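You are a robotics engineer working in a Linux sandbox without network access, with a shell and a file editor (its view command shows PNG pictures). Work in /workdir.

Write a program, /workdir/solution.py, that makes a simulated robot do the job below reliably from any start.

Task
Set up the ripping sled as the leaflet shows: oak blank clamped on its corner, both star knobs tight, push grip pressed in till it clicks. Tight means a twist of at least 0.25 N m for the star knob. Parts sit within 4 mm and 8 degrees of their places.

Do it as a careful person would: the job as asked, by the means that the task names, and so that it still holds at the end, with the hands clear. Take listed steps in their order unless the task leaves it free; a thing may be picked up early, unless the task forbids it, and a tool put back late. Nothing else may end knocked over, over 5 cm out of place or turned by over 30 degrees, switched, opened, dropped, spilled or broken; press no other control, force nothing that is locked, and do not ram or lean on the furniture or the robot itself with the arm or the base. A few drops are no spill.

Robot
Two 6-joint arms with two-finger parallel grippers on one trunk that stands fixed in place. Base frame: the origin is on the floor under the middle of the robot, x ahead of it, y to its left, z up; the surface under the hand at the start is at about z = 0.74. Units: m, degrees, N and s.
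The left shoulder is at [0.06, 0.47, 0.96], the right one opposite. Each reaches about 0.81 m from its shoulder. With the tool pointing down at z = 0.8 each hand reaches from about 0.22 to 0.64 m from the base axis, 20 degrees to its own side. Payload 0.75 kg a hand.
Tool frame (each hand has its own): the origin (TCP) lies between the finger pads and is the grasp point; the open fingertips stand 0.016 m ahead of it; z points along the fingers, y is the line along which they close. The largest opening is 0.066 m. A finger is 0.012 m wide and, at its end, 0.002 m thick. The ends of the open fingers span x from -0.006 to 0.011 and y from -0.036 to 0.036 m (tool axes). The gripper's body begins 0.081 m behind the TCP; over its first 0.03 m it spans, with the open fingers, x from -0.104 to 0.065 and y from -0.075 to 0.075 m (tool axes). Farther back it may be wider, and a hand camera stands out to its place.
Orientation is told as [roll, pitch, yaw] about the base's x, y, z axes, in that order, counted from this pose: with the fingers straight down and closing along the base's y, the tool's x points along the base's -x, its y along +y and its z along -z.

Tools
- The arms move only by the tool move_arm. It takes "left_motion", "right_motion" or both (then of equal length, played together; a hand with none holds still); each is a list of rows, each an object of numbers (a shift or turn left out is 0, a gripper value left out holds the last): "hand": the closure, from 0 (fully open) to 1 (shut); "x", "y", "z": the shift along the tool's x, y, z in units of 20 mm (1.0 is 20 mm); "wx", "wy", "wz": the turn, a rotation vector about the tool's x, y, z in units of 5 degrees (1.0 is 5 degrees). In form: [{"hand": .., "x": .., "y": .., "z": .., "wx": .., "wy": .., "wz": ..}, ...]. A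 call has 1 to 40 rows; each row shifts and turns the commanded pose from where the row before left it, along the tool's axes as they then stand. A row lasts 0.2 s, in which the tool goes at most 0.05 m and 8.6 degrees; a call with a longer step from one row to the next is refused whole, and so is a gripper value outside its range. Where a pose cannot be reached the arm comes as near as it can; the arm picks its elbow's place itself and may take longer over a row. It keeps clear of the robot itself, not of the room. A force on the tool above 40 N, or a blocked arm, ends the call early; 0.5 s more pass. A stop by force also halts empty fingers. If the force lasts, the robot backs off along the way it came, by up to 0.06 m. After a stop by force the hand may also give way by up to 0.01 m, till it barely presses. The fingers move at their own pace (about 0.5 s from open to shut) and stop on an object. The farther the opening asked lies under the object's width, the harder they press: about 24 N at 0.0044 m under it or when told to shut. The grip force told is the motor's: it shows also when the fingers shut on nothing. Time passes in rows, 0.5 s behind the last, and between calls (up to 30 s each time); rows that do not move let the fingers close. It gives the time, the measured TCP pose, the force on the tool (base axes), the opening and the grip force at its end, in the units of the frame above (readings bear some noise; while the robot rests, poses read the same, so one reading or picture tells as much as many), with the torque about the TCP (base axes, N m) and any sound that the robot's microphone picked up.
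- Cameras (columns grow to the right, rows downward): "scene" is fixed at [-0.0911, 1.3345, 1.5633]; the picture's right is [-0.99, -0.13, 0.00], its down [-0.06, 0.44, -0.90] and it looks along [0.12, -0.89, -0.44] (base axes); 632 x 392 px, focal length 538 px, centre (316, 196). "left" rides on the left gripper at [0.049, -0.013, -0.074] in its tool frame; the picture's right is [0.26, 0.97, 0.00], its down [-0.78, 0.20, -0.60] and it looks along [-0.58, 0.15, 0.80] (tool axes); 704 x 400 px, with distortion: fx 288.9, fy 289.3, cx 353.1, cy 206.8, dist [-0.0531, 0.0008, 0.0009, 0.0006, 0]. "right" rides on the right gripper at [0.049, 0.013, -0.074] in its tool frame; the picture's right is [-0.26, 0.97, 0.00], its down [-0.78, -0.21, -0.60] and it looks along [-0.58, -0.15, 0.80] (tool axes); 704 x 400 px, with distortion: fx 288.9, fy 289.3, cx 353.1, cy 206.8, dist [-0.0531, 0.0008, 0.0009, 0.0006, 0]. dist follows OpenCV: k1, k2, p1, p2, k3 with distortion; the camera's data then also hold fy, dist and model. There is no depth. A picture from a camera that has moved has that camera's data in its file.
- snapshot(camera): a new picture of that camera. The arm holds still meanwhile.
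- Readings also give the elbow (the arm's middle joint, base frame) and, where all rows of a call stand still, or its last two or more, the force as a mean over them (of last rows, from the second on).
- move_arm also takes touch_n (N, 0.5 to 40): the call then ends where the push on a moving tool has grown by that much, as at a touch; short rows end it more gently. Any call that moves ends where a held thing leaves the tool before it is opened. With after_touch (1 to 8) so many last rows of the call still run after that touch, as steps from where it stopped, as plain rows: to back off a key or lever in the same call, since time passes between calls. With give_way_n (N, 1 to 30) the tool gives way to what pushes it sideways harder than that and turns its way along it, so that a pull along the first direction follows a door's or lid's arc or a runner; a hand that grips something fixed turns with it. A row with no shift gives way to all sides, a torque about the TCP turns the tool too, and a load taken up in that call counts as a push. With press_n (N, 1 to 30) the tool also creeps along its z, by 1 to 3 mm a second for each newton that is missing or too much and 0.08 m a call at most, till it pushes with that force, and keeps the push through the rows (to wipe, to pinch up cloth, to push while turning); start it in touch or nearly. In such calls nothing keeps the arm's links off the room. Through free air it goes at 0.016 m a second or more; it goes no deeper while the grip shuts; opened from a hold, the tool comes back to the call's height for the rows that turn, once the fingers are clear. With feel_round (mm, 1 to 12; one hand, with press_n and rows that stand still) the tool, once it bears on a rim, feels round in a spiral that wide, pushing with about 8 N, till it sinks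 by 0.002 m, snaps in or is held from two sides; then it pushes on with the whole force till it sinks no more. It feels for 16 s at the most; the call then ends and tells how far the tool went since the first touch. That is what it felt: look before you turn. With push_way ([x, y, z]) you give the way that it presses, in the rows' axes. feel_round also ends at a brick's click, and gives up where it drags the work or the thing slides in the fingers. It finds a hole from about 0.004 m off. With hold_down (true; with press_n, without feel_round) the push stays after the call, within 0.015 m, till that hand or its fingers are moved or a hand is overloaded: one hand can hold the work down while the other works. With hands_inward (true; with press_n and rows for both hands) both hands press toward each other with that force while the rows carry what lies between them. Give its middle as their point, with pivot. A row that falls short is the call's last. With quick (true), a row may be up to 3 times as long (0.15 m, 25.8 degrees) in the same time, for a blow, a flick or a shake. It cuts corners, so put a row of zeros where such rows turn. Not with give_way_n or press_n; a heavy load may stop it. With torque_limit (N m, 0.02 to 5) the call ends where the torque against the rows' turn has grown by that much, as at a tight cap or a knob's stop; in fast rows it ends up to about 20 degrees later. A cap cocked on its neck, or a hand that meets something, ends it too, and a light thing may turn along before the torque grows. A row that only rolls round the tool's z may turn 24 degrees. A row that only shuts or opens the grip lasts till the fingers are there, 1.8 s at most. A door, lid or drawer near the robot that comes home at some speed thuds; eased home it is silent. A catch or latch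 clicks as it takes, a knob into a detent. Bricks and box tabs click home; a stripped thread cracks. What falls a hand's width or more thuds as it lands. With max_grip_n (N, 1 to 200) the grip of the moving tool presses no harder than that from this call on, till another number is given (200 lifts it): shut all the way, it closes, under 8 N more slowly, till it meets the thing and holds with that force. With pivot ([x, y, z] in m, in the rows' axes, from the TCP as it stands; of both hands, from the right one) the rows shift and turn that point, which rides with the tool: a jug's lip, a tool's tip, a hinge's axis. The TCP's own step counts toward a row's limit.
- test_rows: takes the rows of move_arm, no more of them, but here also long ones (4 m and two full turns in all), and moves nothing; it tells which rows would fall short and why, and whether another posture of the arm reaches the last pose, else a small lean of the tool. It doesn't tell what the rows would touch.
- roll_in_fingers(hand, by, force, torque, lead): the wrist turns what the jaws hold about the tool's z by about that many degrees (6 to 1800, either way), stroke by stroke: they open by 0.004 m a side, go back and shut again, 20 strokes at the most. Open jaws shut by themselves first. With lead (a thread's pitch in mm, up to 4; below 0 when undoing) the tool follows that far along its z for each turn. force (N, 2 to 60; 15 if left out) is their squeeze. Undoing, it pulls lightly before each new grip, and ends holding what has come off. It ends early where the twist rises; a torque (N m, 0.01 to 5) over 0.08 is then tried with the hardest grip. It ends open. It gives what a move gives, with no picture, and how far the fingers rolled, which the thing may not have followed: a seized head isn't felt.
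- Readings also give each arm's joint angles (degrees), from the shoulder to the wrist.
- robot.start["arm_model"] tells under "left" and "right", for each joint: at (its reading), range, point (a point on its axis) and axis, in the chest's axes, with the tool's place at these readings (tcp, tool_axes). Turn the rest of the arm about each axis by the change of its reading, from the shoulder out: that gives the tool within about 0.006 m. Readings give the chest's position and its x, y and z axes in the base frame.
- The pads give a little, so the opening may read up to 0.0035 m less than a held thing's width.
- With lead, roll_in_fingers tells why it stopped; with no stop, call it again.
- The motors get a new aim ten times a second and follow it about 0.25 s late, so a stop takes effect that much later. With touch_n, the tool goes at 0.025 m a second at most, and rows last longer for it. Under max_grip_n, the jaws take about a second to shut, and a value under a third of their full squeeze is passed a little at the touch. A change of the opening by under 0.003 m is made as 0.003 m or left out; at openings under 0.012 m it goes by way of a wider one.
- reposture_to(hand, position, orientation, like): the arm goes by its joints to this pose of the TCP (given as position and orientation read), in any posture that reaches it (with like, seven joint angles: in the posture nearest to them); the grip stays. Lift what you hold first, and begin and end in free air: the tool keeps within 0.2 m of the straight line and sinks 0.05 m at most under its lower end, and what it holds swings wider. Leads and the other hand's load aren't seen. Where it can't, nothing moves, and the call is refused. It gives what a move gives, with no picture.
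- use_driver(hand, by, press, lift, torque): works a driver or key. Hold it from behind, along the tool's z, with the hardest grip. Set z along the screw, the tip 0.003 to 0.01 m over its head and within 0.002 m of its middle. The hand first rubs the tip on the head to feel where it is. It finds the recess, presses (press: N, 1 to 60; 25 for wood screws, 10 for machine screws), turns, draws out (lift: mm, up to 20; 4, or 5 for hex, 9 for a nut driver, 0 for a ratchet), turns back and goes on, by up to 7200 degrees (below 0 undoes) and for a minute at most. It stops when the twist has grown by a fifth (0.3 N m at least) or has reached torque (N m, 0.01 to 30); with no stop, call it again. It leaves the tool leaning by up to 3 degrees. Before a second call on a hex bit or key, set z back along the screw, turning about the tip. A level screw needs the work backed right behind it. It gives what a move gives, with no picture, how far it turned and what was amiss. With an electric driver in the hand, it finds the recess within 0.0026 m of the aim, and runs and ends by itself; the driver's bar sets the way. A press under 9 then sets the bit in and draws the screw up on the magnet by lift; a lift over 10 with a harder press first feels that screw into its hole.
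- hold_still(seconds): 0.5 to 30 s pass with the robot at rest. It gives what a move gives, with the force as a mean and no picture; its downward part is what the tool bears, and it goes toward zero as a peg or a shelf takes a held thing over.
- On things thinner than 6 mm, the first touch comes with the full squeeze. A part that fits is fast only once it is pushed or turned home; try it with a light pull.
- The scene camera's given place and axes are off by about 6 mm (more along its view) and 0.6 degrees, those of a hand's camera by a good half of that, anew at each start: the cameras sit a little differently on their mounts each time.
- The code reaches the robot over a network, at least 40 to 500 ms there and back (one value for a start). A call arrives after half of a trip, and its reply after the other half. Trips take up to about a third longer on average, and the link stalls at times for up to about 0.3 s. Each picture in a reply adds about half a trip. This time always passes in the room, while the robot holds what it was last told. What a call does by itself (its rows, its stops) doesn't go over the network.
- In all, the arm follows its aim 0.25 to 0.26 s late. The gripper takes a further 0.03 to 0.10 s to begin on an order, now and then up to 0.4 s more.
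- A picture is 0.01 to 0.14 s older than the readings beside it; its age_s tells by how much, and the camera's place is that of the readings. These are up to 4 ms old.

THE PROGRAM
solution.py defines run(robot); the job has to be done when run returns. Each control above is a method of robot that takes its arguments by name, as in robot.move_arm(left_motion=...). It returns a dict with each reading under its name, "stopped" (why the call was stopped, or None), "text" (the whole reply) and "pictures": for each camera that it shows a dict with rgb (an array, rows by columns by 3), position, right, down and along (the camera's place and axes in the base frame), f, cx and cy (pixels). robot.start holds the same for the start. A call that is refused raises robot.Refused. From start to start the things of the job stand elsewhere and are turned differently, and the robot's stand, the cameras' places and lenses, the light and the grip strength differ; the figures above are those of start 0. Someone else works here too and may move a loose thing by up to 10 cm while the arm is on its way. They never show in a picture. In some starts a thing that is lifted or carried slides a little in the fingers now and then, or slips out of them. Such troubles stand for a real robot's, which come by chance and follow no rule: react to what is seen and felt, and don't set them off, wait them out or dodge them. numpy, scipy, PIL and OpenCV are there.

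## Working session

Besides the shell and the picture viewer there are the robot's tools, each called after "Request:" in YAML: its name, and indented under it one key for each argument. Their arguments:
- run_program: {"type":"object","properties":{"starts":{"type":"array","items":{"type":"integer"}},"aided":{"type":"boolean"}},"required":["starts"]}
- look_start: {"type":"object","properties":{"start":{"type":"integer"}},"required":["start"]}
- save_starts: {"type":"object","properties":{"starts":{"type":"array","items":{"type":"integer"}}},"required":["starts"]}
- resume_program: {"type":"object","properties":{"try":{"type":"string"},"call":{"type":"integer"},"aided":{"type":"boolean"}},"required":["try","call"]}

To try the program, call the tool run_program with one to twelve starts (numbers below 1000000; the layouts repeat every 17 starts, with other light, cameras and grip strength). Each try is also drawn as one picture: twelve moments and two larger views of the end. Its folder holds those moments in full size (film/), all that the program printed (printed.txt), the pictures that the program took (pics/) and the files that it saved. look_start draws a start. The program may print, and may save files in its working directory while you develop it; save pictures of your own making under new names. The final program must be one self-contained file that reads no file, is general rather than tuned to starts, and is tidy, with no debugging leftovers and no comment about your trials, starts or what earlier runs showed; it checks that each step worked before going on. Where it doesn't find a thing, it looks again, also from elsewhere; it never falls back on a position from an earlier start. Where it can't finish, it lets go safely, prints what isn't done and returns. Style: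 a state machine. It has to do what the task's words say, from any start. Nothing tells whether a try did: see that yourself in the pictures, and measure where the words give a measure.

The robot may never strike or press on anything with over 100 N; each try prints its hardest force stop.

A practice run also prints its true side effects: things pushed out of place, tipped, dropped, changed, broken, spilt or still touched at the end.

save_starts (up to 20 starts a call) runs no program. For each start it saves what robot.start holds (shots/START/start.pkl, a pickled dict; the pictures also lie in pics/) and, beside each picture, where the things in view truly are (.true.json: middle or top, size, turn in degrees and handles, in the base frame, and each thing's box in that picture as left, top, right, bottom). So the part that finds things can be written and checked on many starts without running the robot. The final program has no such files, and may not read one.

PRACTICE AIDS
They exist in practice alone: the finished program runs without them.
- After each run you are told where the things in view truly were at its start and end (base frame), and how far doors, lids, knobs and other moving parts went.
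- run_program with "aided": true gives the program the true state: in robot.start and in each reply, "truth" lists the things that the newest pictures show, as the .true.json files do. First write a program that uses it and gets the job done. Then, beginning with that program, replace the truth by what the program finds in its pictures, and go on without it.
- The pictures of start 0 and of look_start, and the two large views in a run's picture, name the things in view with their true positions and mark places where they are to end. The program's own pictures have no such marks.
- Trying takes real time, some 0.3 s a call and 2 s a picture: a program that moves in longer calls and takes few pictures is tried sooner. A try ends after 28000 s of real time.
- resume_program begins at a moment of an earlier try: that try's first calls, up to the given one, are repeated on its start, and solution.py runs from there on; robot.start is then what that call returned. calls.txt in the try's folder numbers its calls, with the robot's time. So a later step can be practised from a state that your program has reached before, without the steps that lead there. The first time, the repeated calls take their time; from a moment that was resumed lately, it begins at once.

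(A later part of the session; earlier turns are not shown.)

View /workdir/v/a.png

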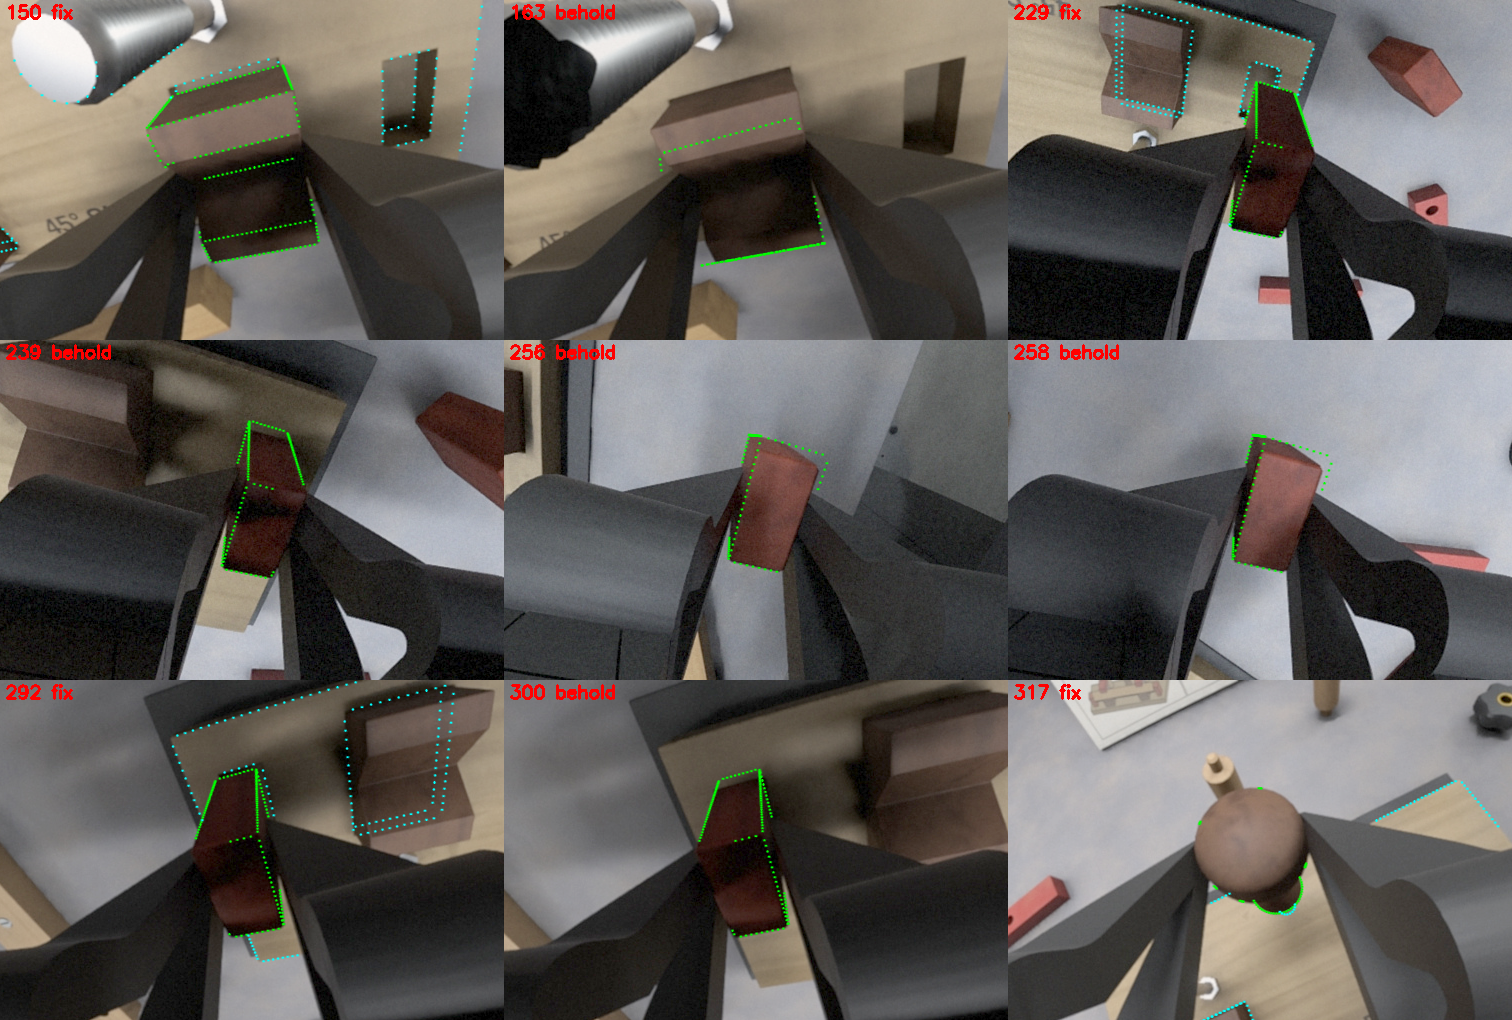

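```bash
cd /workdir; wc -l src/*.py; ls; cat build.py
```

```text
   109 src/a_geom.py
   119 src/b_shape.py
   164 src/c_view.py
    55 src/d_hand.py
   177 src/e_parts.py
   346 src/f_arm.py
    98 src/g_space.py
   219 src/h_find.py
   290 src/i_plan.py
   325 src/j_rig.py
   244 src/k_hands.py
   265 src/l_job.py
    40 src/z_dev.py
  2451 total
armfit.py
base.py
build.py
cal13.py
col.py
dev.py
fingerfit.py
fitlib.py
jl.py
lay.py
lg.sh
lint.py
mont.py
old_h_plan.py
old_src4
old_src5
partfit.py
pics
py
runs
shots
show.py
sledfit.py
sledm.py
solution.py
src
start0
t1.py
t10.py
t2.py
t3.py
t4.py
t5.py
t6.py
t7.py
t8.py
t9.py
tfind.py
v
vis.py
x1.py
x2.py
x3.py
x4.py
x6.py
xlib.py
"""python build.py [final] [lastletter extra.py ...]: lines ending in #dev are dropped from the final build"""
import sys,glob,re
args=sys.argv[1:]; final=bool(args) and args[0]=='final'; args=args[final:]
out=[]
files=sorted(glob.glob('/workdir/src/[a-z]_*.py'))
if args: files=[f for f in files if f.split('/')[-1][0]<=args[0]]+args[1:]
for f in files:
    s=open(f).read(); s=re.sub(r'^from [a-z]_\w+ import \*\n+','',s)
    if final: s='\n'.join(l for l in s.split('\n') if not l.rstrip().endswith('#dev'))
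    out.append(s.strip('\n'))
open('/workdir/solution.py','w').write('\n\n\n'.join(out)+'\n')
```

```bash
cd /workdir; cat src/a_geom.py src/b_shape.py src/c_view.py
```

```text
import functools
import itertools
import math

import cv2
import numpy as np
from scipy.spatial.transform import Rotation

MM = 0.001
DEG = math.pi / 180
UP = np.array([0.0, 0.0, 1.0])


# ---------------------------------------------------------------- rigid motions

def rot(vector):
    return cv2.Rodrigues(np.asarray(vector, float))[0]


def rot_x(a):
    c, s = math.cos(a), math.sin(a)
    return np.array([[1, 0, 0], [0, c, -s], [0, s, c]])


def rot_y(a):
    c, s = math.cos(a), math.sin(a)
    return np.array([[c, 0, s], [0, 1, 0], [-s, 0, c]])


def rot_z(a):
    c, s = math.cos(a), math.sin(a)
    return np.array([[c, -s, 0], [s, c, 0], [0, 0, 1]])


def rotvec(R):
    v = np.array([R[2, 1] - R[1, 2], R[0, 2] - R[2, 0], R[1, 0] - R[0, 1]]) / 2
    s, c = math.sqrt(v @ v), (R[0, 0] + R[1, 1] + R[2, 2] - 1) / 2
    if c < -0.9:
        return Rotation.from_matrix(R).as_rotvec()
    return v if s < 1e-9 else v * math.atan2(s, c) / s


def frame(R=None, p=(0, 0, 0)):
    T = np.eye(4)
    if R is not None:
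        T[:3, :3] = R
    T[:3, 3] = p
    return T


def shift(x=0.0, y=0.0, z=0.0):
    return frame(None, (x, y, z))


def inv(T):
    return frame(T[:3, :3].T, -T[:3, :3].T @ T[:3, 3])


def apply(T, points):
    return np.asarray(points, float) @ T[:3, :3].T + T[:3, 3]


def nudge(step):
    """The small motion given as three shifts and a rotation vector."""
    return frame(rot(step[3:]), step[:3])


def gap(A, B):
    """The small motion, in A's axes, that takes A to B."""
    D = inv(A) @ B
    return np.r_[D[:3, 3], rotvec(D[:3, :3])]


def skew(v):
    return np.array([[0, -v[2], v[1]], [v[2], 0, -v[0]], [-v[1], v[0], 0]])


def adjoint(T):
    """Maps a small motion from T's own axes into those that T is given in."""
    A = np.zeros((6, 6))
    A[:3, :3] = A[3:, 3:] = T[:3, :3]
    A[:3, 3:] = skew(T[:3, 3]) @ T[:3, :3]
    return A


def spread(*sigmas):
    """A covariance from three deviations in millimetres and three in degrees."""
    return np.diag((np.array(sigmas, float) * [MM, MM, MM, DEG, DEG, DEG]) ** 2)


def norm(v):
    return float(np.linalg.norm(v))


def unit(v):
    v = np.asarray(v, float)
    return v / np.maximum(np.linalg.norm(v, axis=-1, keepdims=True), 1e-12)


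def wrap(a, period=2 * math.pi):
    return (a + period / 2) % period - period / 2


def heading(v):
    return math.atan2(v[1], v[0])


def circle(count):
    return np.arange(count) * 2 * math.pi / count
from a_geom import *


# ---------------------------------------------------------------- shapes

def prism_planes(outline, z0, z1):
    """Half-spaces n.p <= d of an upright prism over a convex, anticlockwise outline."""
    a = np.asarray(outline, float)
    along = unit(np.roll(a, -1, 0) - a)
    n = np.c_[along[:, 1], -along[:, 0]]
    sides = np.c_[n, np.zeros(len(a)), (n * a).sum(1)]
    return np.vstack([sides, [0, 0, 1, z1], [0, 0, -1, -z0]])


def rectangle(size_x, size_y, x=0.0, y=0.0):
    return np.array([[-1, -1], [1, -1], [1, 1], [-1, 1]]) * [size_x / 2, size_y / 2] + [x, y]


def polygon(radius, x=0.0, y=0.0, sides=12, turn=0.0):
    a = np.arange(sides) * 2 * math.pi / sides + turn
    return np.c_[x + radius * np.cos(a), y + radius * np.sin(a)]


def entry_exit(planes, starts, end):
    """The span of each segment from starts to end that lies within a convex solid."""
    room = planes[:, 3] - starts @ planes[:, :3].T
    rate = room - (planes[:, 3] - planes[:, :3] @ end)
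    rate[np.abs(rate) < 1e-12] = 1e-12
    t = room / rate
    return (np.maximum(np.where(rate < 0, t, -1).max(1), 0), np.minimum(np.where(rate > 0, t, 2).min(1), 1))


class Shape:
    """A rigid thing as its creases, its turned surfaces and its convex solids with their cavities."""

    def __init__(self, spacing=1.5 * MM):
        self.spacing = spacing
        self.points = np.zeros((0, 3))
        self.tangents = np.zeros((0, 3))
        self.turned = np.zeros((0, 6))
        self.solids = []

    def add(self, points, tangents):
        self.points = np.vstack([self.points, points])
        self.tangents = np.vstack([self.tangents, np.broadcast_to(tangents, points.shape)])

    def line(self, a, b):
        a, b = np.array(a, float), np.array(b, float)
        count = max(1, round(norm(b - a) / self.spacing) - 1)
        self.add(a + np.outer(np.arange(1, count + 1) / (count + 1), b - a), unit(b - a))

    def loop(self, outline, z):
        for a, b in zip(outline, np.roll(outline, -1, 0)):
            self.line([*a, z], [*b, z])

    def circle(self, radius, z, x=0.0, y=0.0):
        count = max(20, round(2 * math.pi * radius / self.spacing))
        ring = polygon(1, sides=count)
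        self.add(np.c_[ring * radius + [x, y], np.full(count, z)], np.c_[-ring[:, 1], ring[:, 0], np.zeros(count)])

    def cage(self, outline, z0, z1):
        self.loop(outline, z0)
        self.loop(outline, z1)
        for corner in outline:
            self.line([*corner, z0], [*corner, z1])

    def solid(self, planes, cavities=()):
        self.solids.append((planes, list(cavities)))

    def lathe(self, profile, x=0.0, y=0.0):
        """A turned surface; the profile lists (radius, height) going upward."""
        profile = np.asarray(profile, float)
        for a, b in zip(profile, profile[1:]):
            count = max(1, round(norm(b - a) / self.spacing))
            at = a + np.outer((np.arange(count) + 0.5) / count, b - a)
            along = unit(b - a)
            self.turned = np.vstack([self.turned, np.c_[at, np.tile([along[1], -along[0], x, y], (count, 1))]])

    def rod(self, radius, z0, z1, x=0.0, y=0.0, cavities=()):
        self.circle(radius, z0, x, y)
        self.circle(radius, z1, x, y)
        self.lathe([(radius, z0), (radius, z1)], x, y)
        self.solid(prism_planes(polygon(radius, x, y), z0, z1), cavities)

    def cloud(self):
        """Points on all creases and turned surfaces."""
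        r, z, _, _, x, y = self.turned[::2].T
        return np.vstack([self.points] + [np.c_[x + r * c, y + r * s, z] for c, s in polygon(1, sides=8)])

    def hides(self, points, eye):
        """Which of the points the shape hides from the eye."""
        hidden = np.zeros(len(points), bool)
        least = 0.7 * MM / np.linalg.norm(points - eye, axis=1)
        for planes, cavities in self.solids:
            t0, t1 = entry_exit(planes, points, eye)
            hit = np.flatnonzero((t1 - t0 > least) & ~hidden)
            for cavity in cavities:
                if len(hit):
                    c0, c1 = entry_exit(cavity, points[hit], eye)
                    open_span = np.maximum(np.minimum(c1, t1[hit]) - np.maximum(c0, t0[hit]), 0)
                    hit = hit[t1[hit] - t0[hit] - open_span > least[hit]]
            hidden[hit] = True
        return hidden

    def outlines(self, eye):
        """The points and tangents of all creases and contours that face the eye."""
        r, z, nr, nz, x, y = self.turned.T
        reach = np.hypot(eye[0] - x, eye[1] - y)
        cosine = (nr * r - nz * (eye[2] - z)) / (nr * reach + 1e-12)
        ok = np.abs(cosine) < 0.98
        r, z, nr, nz, x, y = np.tile(self.turned[ok], (2, 1)).T
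        half = np.arccos(cosine[ok])
        angle = np.arctan2(eye[1] - y, eye[0] - x) + np.r_[half, -half]
        c, s = np.cos(angle), np.sin(angle)
        contour = np.c_[x + r * c, y + r * s, z]
        points = np.vstack([self.points, contour])
        tangents = np.vstack([self.tangents, unit(np.cross(np.c_[nr * c, nr * s, nz], contour - eye))])
        seen = ~self.hides(points, eye)
        return points[seen], tangents[seen]
from b_shape import *


# ---------------------------------------------------------------- pictures

class View:
    """One picture of a hand camera, with its lens and the pixels that the fingers leave free."""

    BINS = 8

    def __init__(self, picture):
        self.focal = np.array([picture["f"], picture.get("fy", picture["f"])], float)
        self.centre = np.array([picture["cx"], picture["cy"]], float)
        self.dist = np.array(picture.get("dist", np.zeros(5)), float)
        self.rgb = np.asarray(picture["rgb"])
        self.image = cv2.GaussianBlur(self.rgb.astype(np.float32), (0, 0), 0.6)
        self.free = np.ones(self.rgb.shape[:2], np.uint8)
        self.fields, self.colours = {}, None

    def pixels(self, points):
        z = np.maximum(points[..., 2], 1e-4)
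        x, y = points[..., 0] / z, points[..., 1] / z
        r2 = np.minimum(x * x + y * y, 4.0)
        k1, k2, p1, p2, k3 = self.dist
        gain = 1 + r2 * (k1 + r2 * (k2 + r2 * k3))
        bent = [x * gain + 2 * p1 * x * y + p2 * (r2 + 2 * x * x), y * gain + p1 * (r2 + 2 * y * y) + 2 * p2 * x * y]
        return np.stack(bent, -1) * self.focal + self.centre

    def rays(self, pixels):
        K = np.array([[self.focal[0], 0, self.centre[0]], [0, self.focal[1], self.centre[1]], [0, 0, 1]])
        flat = cv2.undistortPointsIter(np.asarray(pixels, float).reshape(-1, 1, 2), K, self.dist, None, None,
                                       (3, 30, 1e-9))[:, 0]
        return np.c_[flat, np.ones(len(flat))]

    def cell(self, pixels):
        """Rows and columns of the pixels, and whether they lie in the free part of the picture."""
        height, width = self.free.shape
        col, row = np.rint(np.clip(pixels[..., 0], 0, width - 1)), np.rint(np.clip(pixels[..., 1], 0, height - 1))
        col, row = col.astype(int), row.astype(int)
        return row, col, (col > 1) & (col < width - 2) & (row > 1) & (row < height - 2) & (self.free[row, col] > 0)

    def shows(self, pixels):
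        return self.cell(pixels)[2]

    def field(self, blur):
        """For each direction of the normal, how near each pixel lies to a clear edge."""
        if blur not in self.fields:
            smooth = cv2.GaussianBlur(self.image, (0, 0), 0.8)
            level = 0.03 * smooth.mean(2) + 2
            gx, gy = cv2.Sobel(smooth, -1, 1, 0, scale=1 / 8), cv2.Sobel(smooth, -1, 0, 1, scale=1 / 8)
            xx, xy, yy = (gx * gx).mean(2), (gx * gy).mean(2), (gy * gy).mean(2)
            power = (xx + yy) / level ** 2
            clear = power / (power + 1) * cv2.erode(self.free, np.ones((3, 3), np.uint8))
            angle = 0.5 * np.arctan2(2 * xy, xx - yy)
            disc = cv2.getStructuringElement(cv2.MORPH_ELLIPSE, (2 * (blur // 2) + 1,) * 2)
            layers = [(clear * np.cos(angle - k * math.pi / self.BINS) ** 12).astype(np.float32)
                      for k in range(self.BINS)]
            self.fields[blur] = np.uint8([255 * cv2.GaussianBlur(cv2.dilate(layer, disc), (0, 0), blur / 3)
                                          for layer in layers])
        return self.fields[blur]

    def colour(self):
        """Log red and log blue against green, less the grey table's, and log brightness less that around."""
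        if self.colours is None:
            logs = np.log(cv2.GaussianBlur(self.image, (0, 0), 1.0) + 8)
            tint, level = logs[..., ::2] - logs[..., 1:2], logs.mean(2)
            grey = tint[(self.free > 0) & (level > 4.2) & (np.abs(tint[..., 0]) < 0.16)
                        & (tint[..., 1] - tint[..., 0] > -0.2)]
            white = np.median(grey, axis=0) if len(grey) > 2000 else 0.02
            around = cv2.medianBlur(np.uint8(np.where(self.free > 0, level, 4.8) * 40), 91) / 40
            self.colours = np.dstack([tint - white, level - around]).astype(np.float16)
        return self.colours.astype(np.float32)


def scan(view, shape, pose, motions, blur, most=160):
    """Scores the shape at pose @ motion for many small motions at once."""
    points, tangents = shape.outlines(inv(pose)[:3, 3])
    every = max(1, len(points) // most)
    points, tangents = points[::every], tangents[::every]
    poses = pose @ np.asarray(motions)
    turn = poses[:, :3, :3].transpose(0, 2, 1)
    seen = points @ turn + poses[:, None, :3, 3]
    at = view.pixels(seen)
    along = view.pixels(seen + 1e-4 * tangents @ turn) - at
    bins = np.rint(np.arctan2(along[..., 0], -along[..., 1]) * view.BINS / math.pi).astype(int) % view.BINS
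    row, col, shown = view.cell(at)
    shown &= seen[..., 2] > 0.02
    return (view.field(blur)[bins, row, col] * shown).sum(1) / (255 * (shown.sum(1) + 0.1 * len(points) + 1e-9))


def peaks(scores, motions, count, apart):
    """The best motions that differ from each other by more than so many metres."""
    marks = np.asarray(motions)[:, :3] @ np.array([[0.03, 0, 0, 1], [0, 0.03, 0, 1]]).T
    scores, best = np.array(scores), []
    while len(best) < count and scores.max() > 0:
        k = int(scores.argmax())
        best.append(motions[k])
        scores[np.abs(marks - marks[k]).max((1, 2)) < apart] = 0
    return best


def probe(view, shape, pose, reach, others):
    """Looks across the shape's outlines for edges: their offsets, their clearness, and how a motion shifts them."""
    points, tangents = shape.outlines(inv(pose)[:3, 3])
    seen = apply(pose, points)
    at = view.pixels(seen)
    ok = view.shows(at) & (seen[:, 2] > 0.02)
    for other, other_pose in others:
        back = inv(other_pose)
        ok[ok] = ~other.hides(apply(back, seen[ok]), back[:3, 3])
    if not ok.any():
        return np.zeros((0, 6)), np.zeros((0, 1)), np.zeros((0, 1))
    points, tangents, seen, at = points[ok], tangents[ok], seen[ok], at[ok]
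    along = unit(view.pixels(seen + 1e-4 * tangents @ pose[:3, :3].T) - at)
    across = np.c_[along[:, 1], -along[:, 0]]
    rate = np.stack([((view.pixels(seen + 1e-5 * pose[:3, k]) - at) * across).sum(1) / 1e-5 for k in range(3)], 1)
    step = 0.5 if reach < 5 else 1.0
    offsets = np.arange(-reach - 1.0, reach + 1.01, step)
    line = at[:, None] + offsets[None, :, None] * across[:, None]
    profile = sum(cv2.remap(view.image, (line + side * along[:, None]).astype(np.float32), None, cv2.INTER_CUBIC,
                            borderMode=cv2.BORDER_REPLICATE) for side in (-1, 0, 1)) / 3
    slope = np.linalg.norm(profile[:, 2:] - profile[:, :-2], axis=2) / (2 * step * math.sqrt(3))
    slope *= view.shows(line[:, 1:-1])
    before, here, after = slope[:, :-2], slope[:, 1:-1], slope[:, 2:]
    peak = (here > before) & (here >= after) & (before > 0) & (after > 0)
    found = offsets[2:-2] + peak * step * 0.5 * (before - after) / np.minimum(before - 2 * here + after, -1e-6)
    power = (peak * here / (0.03 * profile[:, 2:-2].mean(2) + 2)) ** 2
    return np.c_[rate, np.cross(points, rate)], found, power / (1 + power)


class Match:
    """A shape laid over the edges of one picture or more: its pose, what they tell of it, and how well it fits."""

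    def __init__(self, pose, info, score, count):
        self.pose, self.info, self.score, self.count = pose, info, score, count

    @property
    def merit(self):
        return self.score * self.count / (self.count + 15)


def fit(sights, shape, prior, cov, widths=(4, 2, 1.2, 0.8), start=None):
    """Fits the shape's pose to sights, each a view, its camera's pose and the (shape, pose) pairs in the way."""
    pose = prior if start is None else start
    stiffness = np.linalg.inv(cov)
    for width in widths:
        probes = []
        for view, camera, others in sights:
            back = inv(camera)
            probes.append(probe(view, shape, back @ pose, max(3, round(2.5 * width)),
                                [(other, back @ where) for other, where in others]))
        probes = [p for p in probes if len(p[0])]
        if not probes:
            return Match(prior, np.zeros((6, 6)), 0.0, 0)
        rate, found, clear = (np.vstack(part) for part in zip(*probes))
        step, pull = np.zeros(6), stiffness @ gap(pose, prior)
        for _ in range(5):
            weights = clear * np.exp(-0.5 * ((found - (rate @ step)[:, None]) / width) ** 2)
            total = weights.sum(1)
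            trust = total / (total + 0.3) / (3 * width ** 2)
            info = rate.T @ (rate * trust[:, None])
            step = np.linalg.solve(info + stiffness, rate.T @ (trust * (weights * found).sum(1) / (total + 1e-9)) + pull)
        pose = pose @ nudge(step)
    return Match(pose, info, float(weights.max(1).mean()), len(rate))
```

```bash
cd /workdir; cat src/d_hand.py src/e_parts.py
```

```text
from c_view import *


# ---------------------------------------------------------------- the gripper

OPEN = 0.0661
TIP = 0.016
TIP_X = 0.0036
PAD = np.array([TIP_X, 0, TIP - 4 * MM])
# A finger's corners in millimetres: x, distance out from its pad, z.
FINGER_EDGES = [((-1.3, -0.3, 16.0), (8.4, -0.3, 16.0)), ((-1.3, -0.3, 16.0), (-22.9, 6.0, -43.3)),
                ((8.4, 2.3, 16.0), (17.3, 21.4, -28.3)), ((2.4, 1.8, -1.7), (-12.8, 6.0, -43.3)),
                ((2.4, 1.8, -1.7), (9.5, 5.5, -38.3))]
FINGER_BLADE = [(-1.3, -0.3, 16), (8.4, -0.3, 16), (8.4, 2.3, 16), (-1.3, 2.3, 16), (19, 5, -34), (18.5, 24, -34),
                (-30, 8, -62), (-20, 30, -62), (16, 8, -62), (16, 34, -62)]
FINGER_ROOT = [(x, y, z) for y in (6, 28) for x, z in ((19, -34), (27, -42), (28, -51), (22, -58), (14, -70), (-10, -70))]


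def on_fingers(corners, width):
    """The corners on both fingers at this opening, in the tool's frame."""
    points = np.array(corners, float) * MM + [0, width / 2, 0]
    return points, points * [1, -1, 1]


def finger_shape(width):
    shape = Shape(1.5 * MM)
    for edge in FINGER_EDGES:
        for a, b in on_fingers(edge, width):
            shape.line(a, b)
    return shape


def free_pixels(view, mount, width):
    """Marks the pixels that the fingers don't cover."""
    free = np.ones(view.free.shape, np.uint8)
    share = np.linspace(0, 1, 9)[:, None, None, None]
    for corners in (FINGER_BLADE, FINGER_ROOT):
        for points in on_fingers(corners, width):
            seen = apply(inv(mount), (points[:, None] * share + points[None] * (1 - share)).reshape(-1, 3))
            seen = seen[np.hypot(seen[:, 0], seen[:, 1]) < 2 * seen[:, 2]]
            if len(seen):
                cv2.fillConvexPoly(free, cv2.convexHull(np.rint(view.pixels(seen)).astype(np.int32)), 0)
    return cv2.erode(free, np.ones((5, 5), np.uint8))


def find_mount(views, width, told):
    """Where the camera truly sits in the tool's frame, from the fingers' edges in its pictures."""
    shape = finger_shape(width)
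    across, along = np.arange(-10, 10.1, 2) * MM, np.arange(-24, 24.1, 3) * MM
    motions = np.array([shift(*told[:3, :3] @ (x, y, z)) for x in across for y in across for z in along])
    scores = sum(scan(view, shape, inv(told), motions, 9, 100) for view in views)
    sights = [(view, told, []) for view in views]
    best = max((fit(sights, shape, np.eye(4), spread(8, 8, 8, 0.5, 0.5, 0.5), (5, 3, 2, 1.2, 0.8, 0.8), motion)
                for motion in peaks(scores, motions, 5, 3 * MM)), key=lambda match: match.score)
    return inv(best.pose) @ told, best.score
from d_hand import *


# ---------------------------------------------------------------- the kit, in millimetres

def mm(*values):
    return np.array(values, float) * MM


def box_shape(size_x, size_y, height, x=0.0, cavities=(), spacing=1.5):
    shape = Shape(spacing * MM)
    outline = rectangle(*mm(size_x, size_y, x))
    shape.cage(outline, 0, height * MM)
    shape.solid(prism_planes(outline, 0, height * MM), cavities)
    return shape


def sled_shape():
    """The origin is the middle of the plate's top; the holes for posts and grip are on its +x side."""
    shape, cavities = Shape(3 * MM), []
    plate = rectangle(*mm(129, 300))
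    shape.loop(plate, 0)
    shape.circle(*mm(6.05, 0, 38, 0))
    for side in (-1, 1):
        for size_x, size_y, y, depth in ((49.3, 37.3, 70, 8), (31.2, 17.2, 129, 14)):
            pocket = rectangle(*mm(size_x, size_y, -32, side * y))
            shape.loop(pocket, 0)
            shape.loop(pocket, -depth * MM)
            cavities.append(prism_planes(pocket, -depth * MM, 0.01))
        stud = mm(10, side * 70)
        shape.circle(*mm(6.25, 0, 44, side * 70))
        shape.lathe([mm(3.95, 40), mm(3.95, 74)], *stud)
        shape.circle(*mm(3.1, 76), *stud)
        shape.solid(prism_planes(polygon(3.95 * MM, *stud), 0, 75.5 * MM))
    shape.solid(prism_planes(plate, -18 * MM, 0), cavities)
    return shape


def vee_shape():
    shape = Shape(1.5 * MM)
    profile = mm((-24, 0), (24, 0), (24, 29.8), (14, 29.8), (0, 15.8), (-14, 29.8), (-24, 29.8))
    for (x, z), (x0, z0) in zip(profile, np.roll(profile, 1, 0)):
        shape.line((x, -18 * MM, z), (x, 18 * MM, z))
        for y in mm(-18, 18):
            shape.line((x, y, z), (x0, y, z0))
    groove = np.array([[1, 0, -1, -15.8 * MM], [-1, 0, -1, -15.8 * MM]]) / math.sqrt(2)
    shape.solid(prism_planes(rectangle(*mm(48, 36)), 0, 29.8 * MM), [groove])
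    return shape


def post_shape():
    shape = Shape(1.2 * MM)
    shape.rod(*mm(5.7, 0, 13))
    shape.rod(*mm(11, 13, 62))
    shape.lathe(mm((3.95, 62), (3.95, 73)))
    shape.circle(*mm(3.95, 62))
    shape.circle(*mm(2.55, 74.8))
    shape.solid(prism_planes(polygon(3.95 * MM), *mm(62, 74)))
    return shape


def grip_shape():
    shape = Shape(1.2 * MM)
    profile = mm((12.2, 12.8), (11.4, 19), (9.4, 24), (9.3, 37), (10.8, 44), (14.3, 50), (16.6, 55), (17.4, 60),
                 (17.2, 65), (16.4, 69), (14.5, 72), (9.6, 75.3), (4, 77.3))
    shape.rod(*mm(5.95, 0, 12.8))
    shape.circle(*profile[0])
    shape.lathe(profile)
    for radius, z0, z1 in ((11.6, 12.8, 18), (9, 18, 74), (13.8, 50, 71.5), (16.2, 55, 68.5)):
        shape.solid(prism_planes(polygon(radius * MM), *mm(z0, z1)))
    return shape


def bar_shape():
    """The origin lies under the stud's hole; the hole for the heel post's pin is on its +x side."""
    shape = box_shape(100.3, 23.8, 15.9, -4)
    for x in (0, 34):
        shape.circle(*mm(4.95, 15.9, x))
    return shape


def washer_shape():
    shape = Shape(1.0 * MM)
    shape.circle(*mm(12.1, 2))
    shape.circle(*mm(4.5, 2))
    shape.solid(prism_planes(polygon(11.8 * MM), 0, 1.8 * MM))
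    return shape


def knob_shape():
    """A lobe points along x."""
    shape = Shape(1.2 * MM)
    angle = np.arange(96) * 2 * math.pi / 96
    for mean, z in ((16.75, 23), (18.3, 12.8)):
        radius = mean + 1.57 * np.cos(6 * angle)
        rim = np.c_[radius * np.cos(angle), radius * np.sin(angle), np.full(96, z)] * MM
        shape.add(rim, unit(np.roll(rim, -1, 0) - np.roll(rim, 1, 0)))
    shape.circle(*mm(6.4, 23))
    shape.circle(*mm(4.4, 23))
    shape.rod(*mm(9.7, 0, 12.8))
    shape.solid(prism_planes(polygon(19 * MM, sides=6), *mm(13.3, 22.8)))
    return shape


def blank_shape():
    """The origin is the blank's middle; it is long along y."""
    shape = Shape(2.5 * MM)
    outline = rectangle(*mm(29.2, 238.3))
    shape.cage(outline, *mm(-14.6, 14.6))
    shape.solid(prism_planes(outline, *mm(-14.6, 14.6)))
    return shape


def rack_shape():
    shape = box_shape(176, 36, 18, spacing=2.5)
    for x in (-65, 65):
        shape.circle(*mm(6.5, 18, x))
    return shape


def rail_shape():
    """The holder of the washers: a flat foot with a ridge along it."""
    shape = box_shape(90, 40, 4, spacing=2)
    ridge = rectangle(*mm(90, 8))
    shape.loop(ridge, 12 * MM)
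    shape.solid(prism_planes(ridge, 0, 12 * MM))
    return shape


def rest(height, about_x=0, about_y=0):
    return frame(rot_y(about_y * DEG) @ rot_x(about_x * DEG), (0, 0, height * MM))


class Kind:
    """One kind of thing.

    tint: its log red and log blue against green, beside the table's; rests: the ways it can lie, the usual one
    first; turns: how many turns about its z leave it the same; flips: the same for turns about its x or y;
    pinches: where the fingers may take it: the point between the pads, their axis, the width there, a demerit;
    leans: it may well lie askew; rim: the fingers can take it all round, though it doesn't look the same.
    """

    def __init__(self, name, shape, tint, rests, turns, flips=(1, 1), pinches=(), count=1, leans=False, rim=False):
        self.name, self.shape, self.tint, self.rests, self.turns = name, shape, tint, rests, turns
        self.pinches, self.count, self.leans, self.round = pinches, count, leans, turns > 12
        self.cloud = shape.cloud()
        self.middle = np.round((self.cloud.min(0) + self.cloud.max(0)) / 2, 5)
        self.radius = float(np.linalg.norm(self.cloud - self.middle, axis=1).max())
        self.alike = np.array([shift(*self.middle) @ frame(rot_z(a) @ rot_y(b) @ rot_x(c)) @ shift(*-self.middle)
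                               for a in circle(turns) for b in circle(flips[1]) for c in circle(flips[0])])
        self.as_good = np.array([frame(rot_z(a)) for a in circle(24)]) if rim else self.alike

    def lying(self, pose):
        """The number of the rest that this pose comes nearest to."""
        return int(np.argmax([((way @ self.alike)[:, 2, :3] @ pose[2, :3]).max() for way in self.rests]))


SLED = Kind("sled", sled_shape(), (0.12, -0.27), [rest(21)], 1)
RACK = Kind("rack", rack_shape(), (0.16, -0.26), [rest(0)], 2)
RAIL = Kind("washer rail", rail_shape(), (0.17, -0.28), [rest(0)], 2)
VEE = Kind("vee block", vee_shape(), (0.28, -0.21), [rest(0), rest(24, 0, 90), rest(18, 90), rest(29.8, 180)], 2,
           count=2, pinches=[((0, 0, 15), "y", 36, 0), ((15, 0, 19), "y", 36, 2), ((0, 0, 17), "x", 48, 0.3)])
STOP = Kind("end stop", box_shape(29.4, 15.4, 51.7), (0.74, -0.23), [rest(0), rest(7.7, 90), rest(14.7, 0, 90)], 2, (2, 1),
            count=2, pinches=[((0, 0, z), axis, width, (z - 26) / 20) for z in (26, 35, 44) for axis, width in (("y", 16), ("x", 30))])
GRIP = Kind("push grip", grip_shape(), (0.28, -0.2), [rest(10.1, 0, 83)], 24,
            leans=True, pinches=[((0, 0, 21), "y", 21.6, 0), ((0, 0, 29), "y", 18.8, 0), ((0, 0, 61), "y", 34.8, 1)])
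POST = Kind("heel post", post_shape(), (0.23, -0.33), [rest(0), rest(11, 0, 90)], 24,
            count=2, pinches=[((0, 0, z), "y", 22, (z - 28) / 20) for z in (28, 40, 52)])
BLANK = Kind("blank", blank_shape(), (0.21, -0.38), [rest(15)], 2, (1, 4),
             pinches=[((0, y, 0), "x", 30, y / 12) for y in (0, 22)])
BAR = Kind("clamp bar", bar_shape(), (0.7, -0.07), [rest(0), rest(11.9, 90)], 1, (2, 1),
           count=2, pinches=[((x, 0, 8.5), "y", 24, abs(x) / 25) for x in (0, 17, -22)] + [((-20, 0, 8), "z", 16, 2)])
WASHER = Kind("washer", washer_shape(), None, [rest(0), rest(5, 0, 38)], 24, (2, 1),
              count=2, leans=True, pinches=[((0, 0, 1), "y", 24, 0), ((0, 0, 3), "y", 24, 1), ((0, 0, 5), "y", 24, 4)])
KNOB = Kind("star knob", knob_shape(), (0, 0), [rest(0), rest(8.4, 0, 60), rest(23, 180)], 6,
            count=2, rim=True, pinches=[((0, 0, 18), "y", 38.5, 0)])
KINDS = [RACK, RAIL, BLANK, BAR, VEE, STOP, POST, GRIP, KNOB, WASHER]
```

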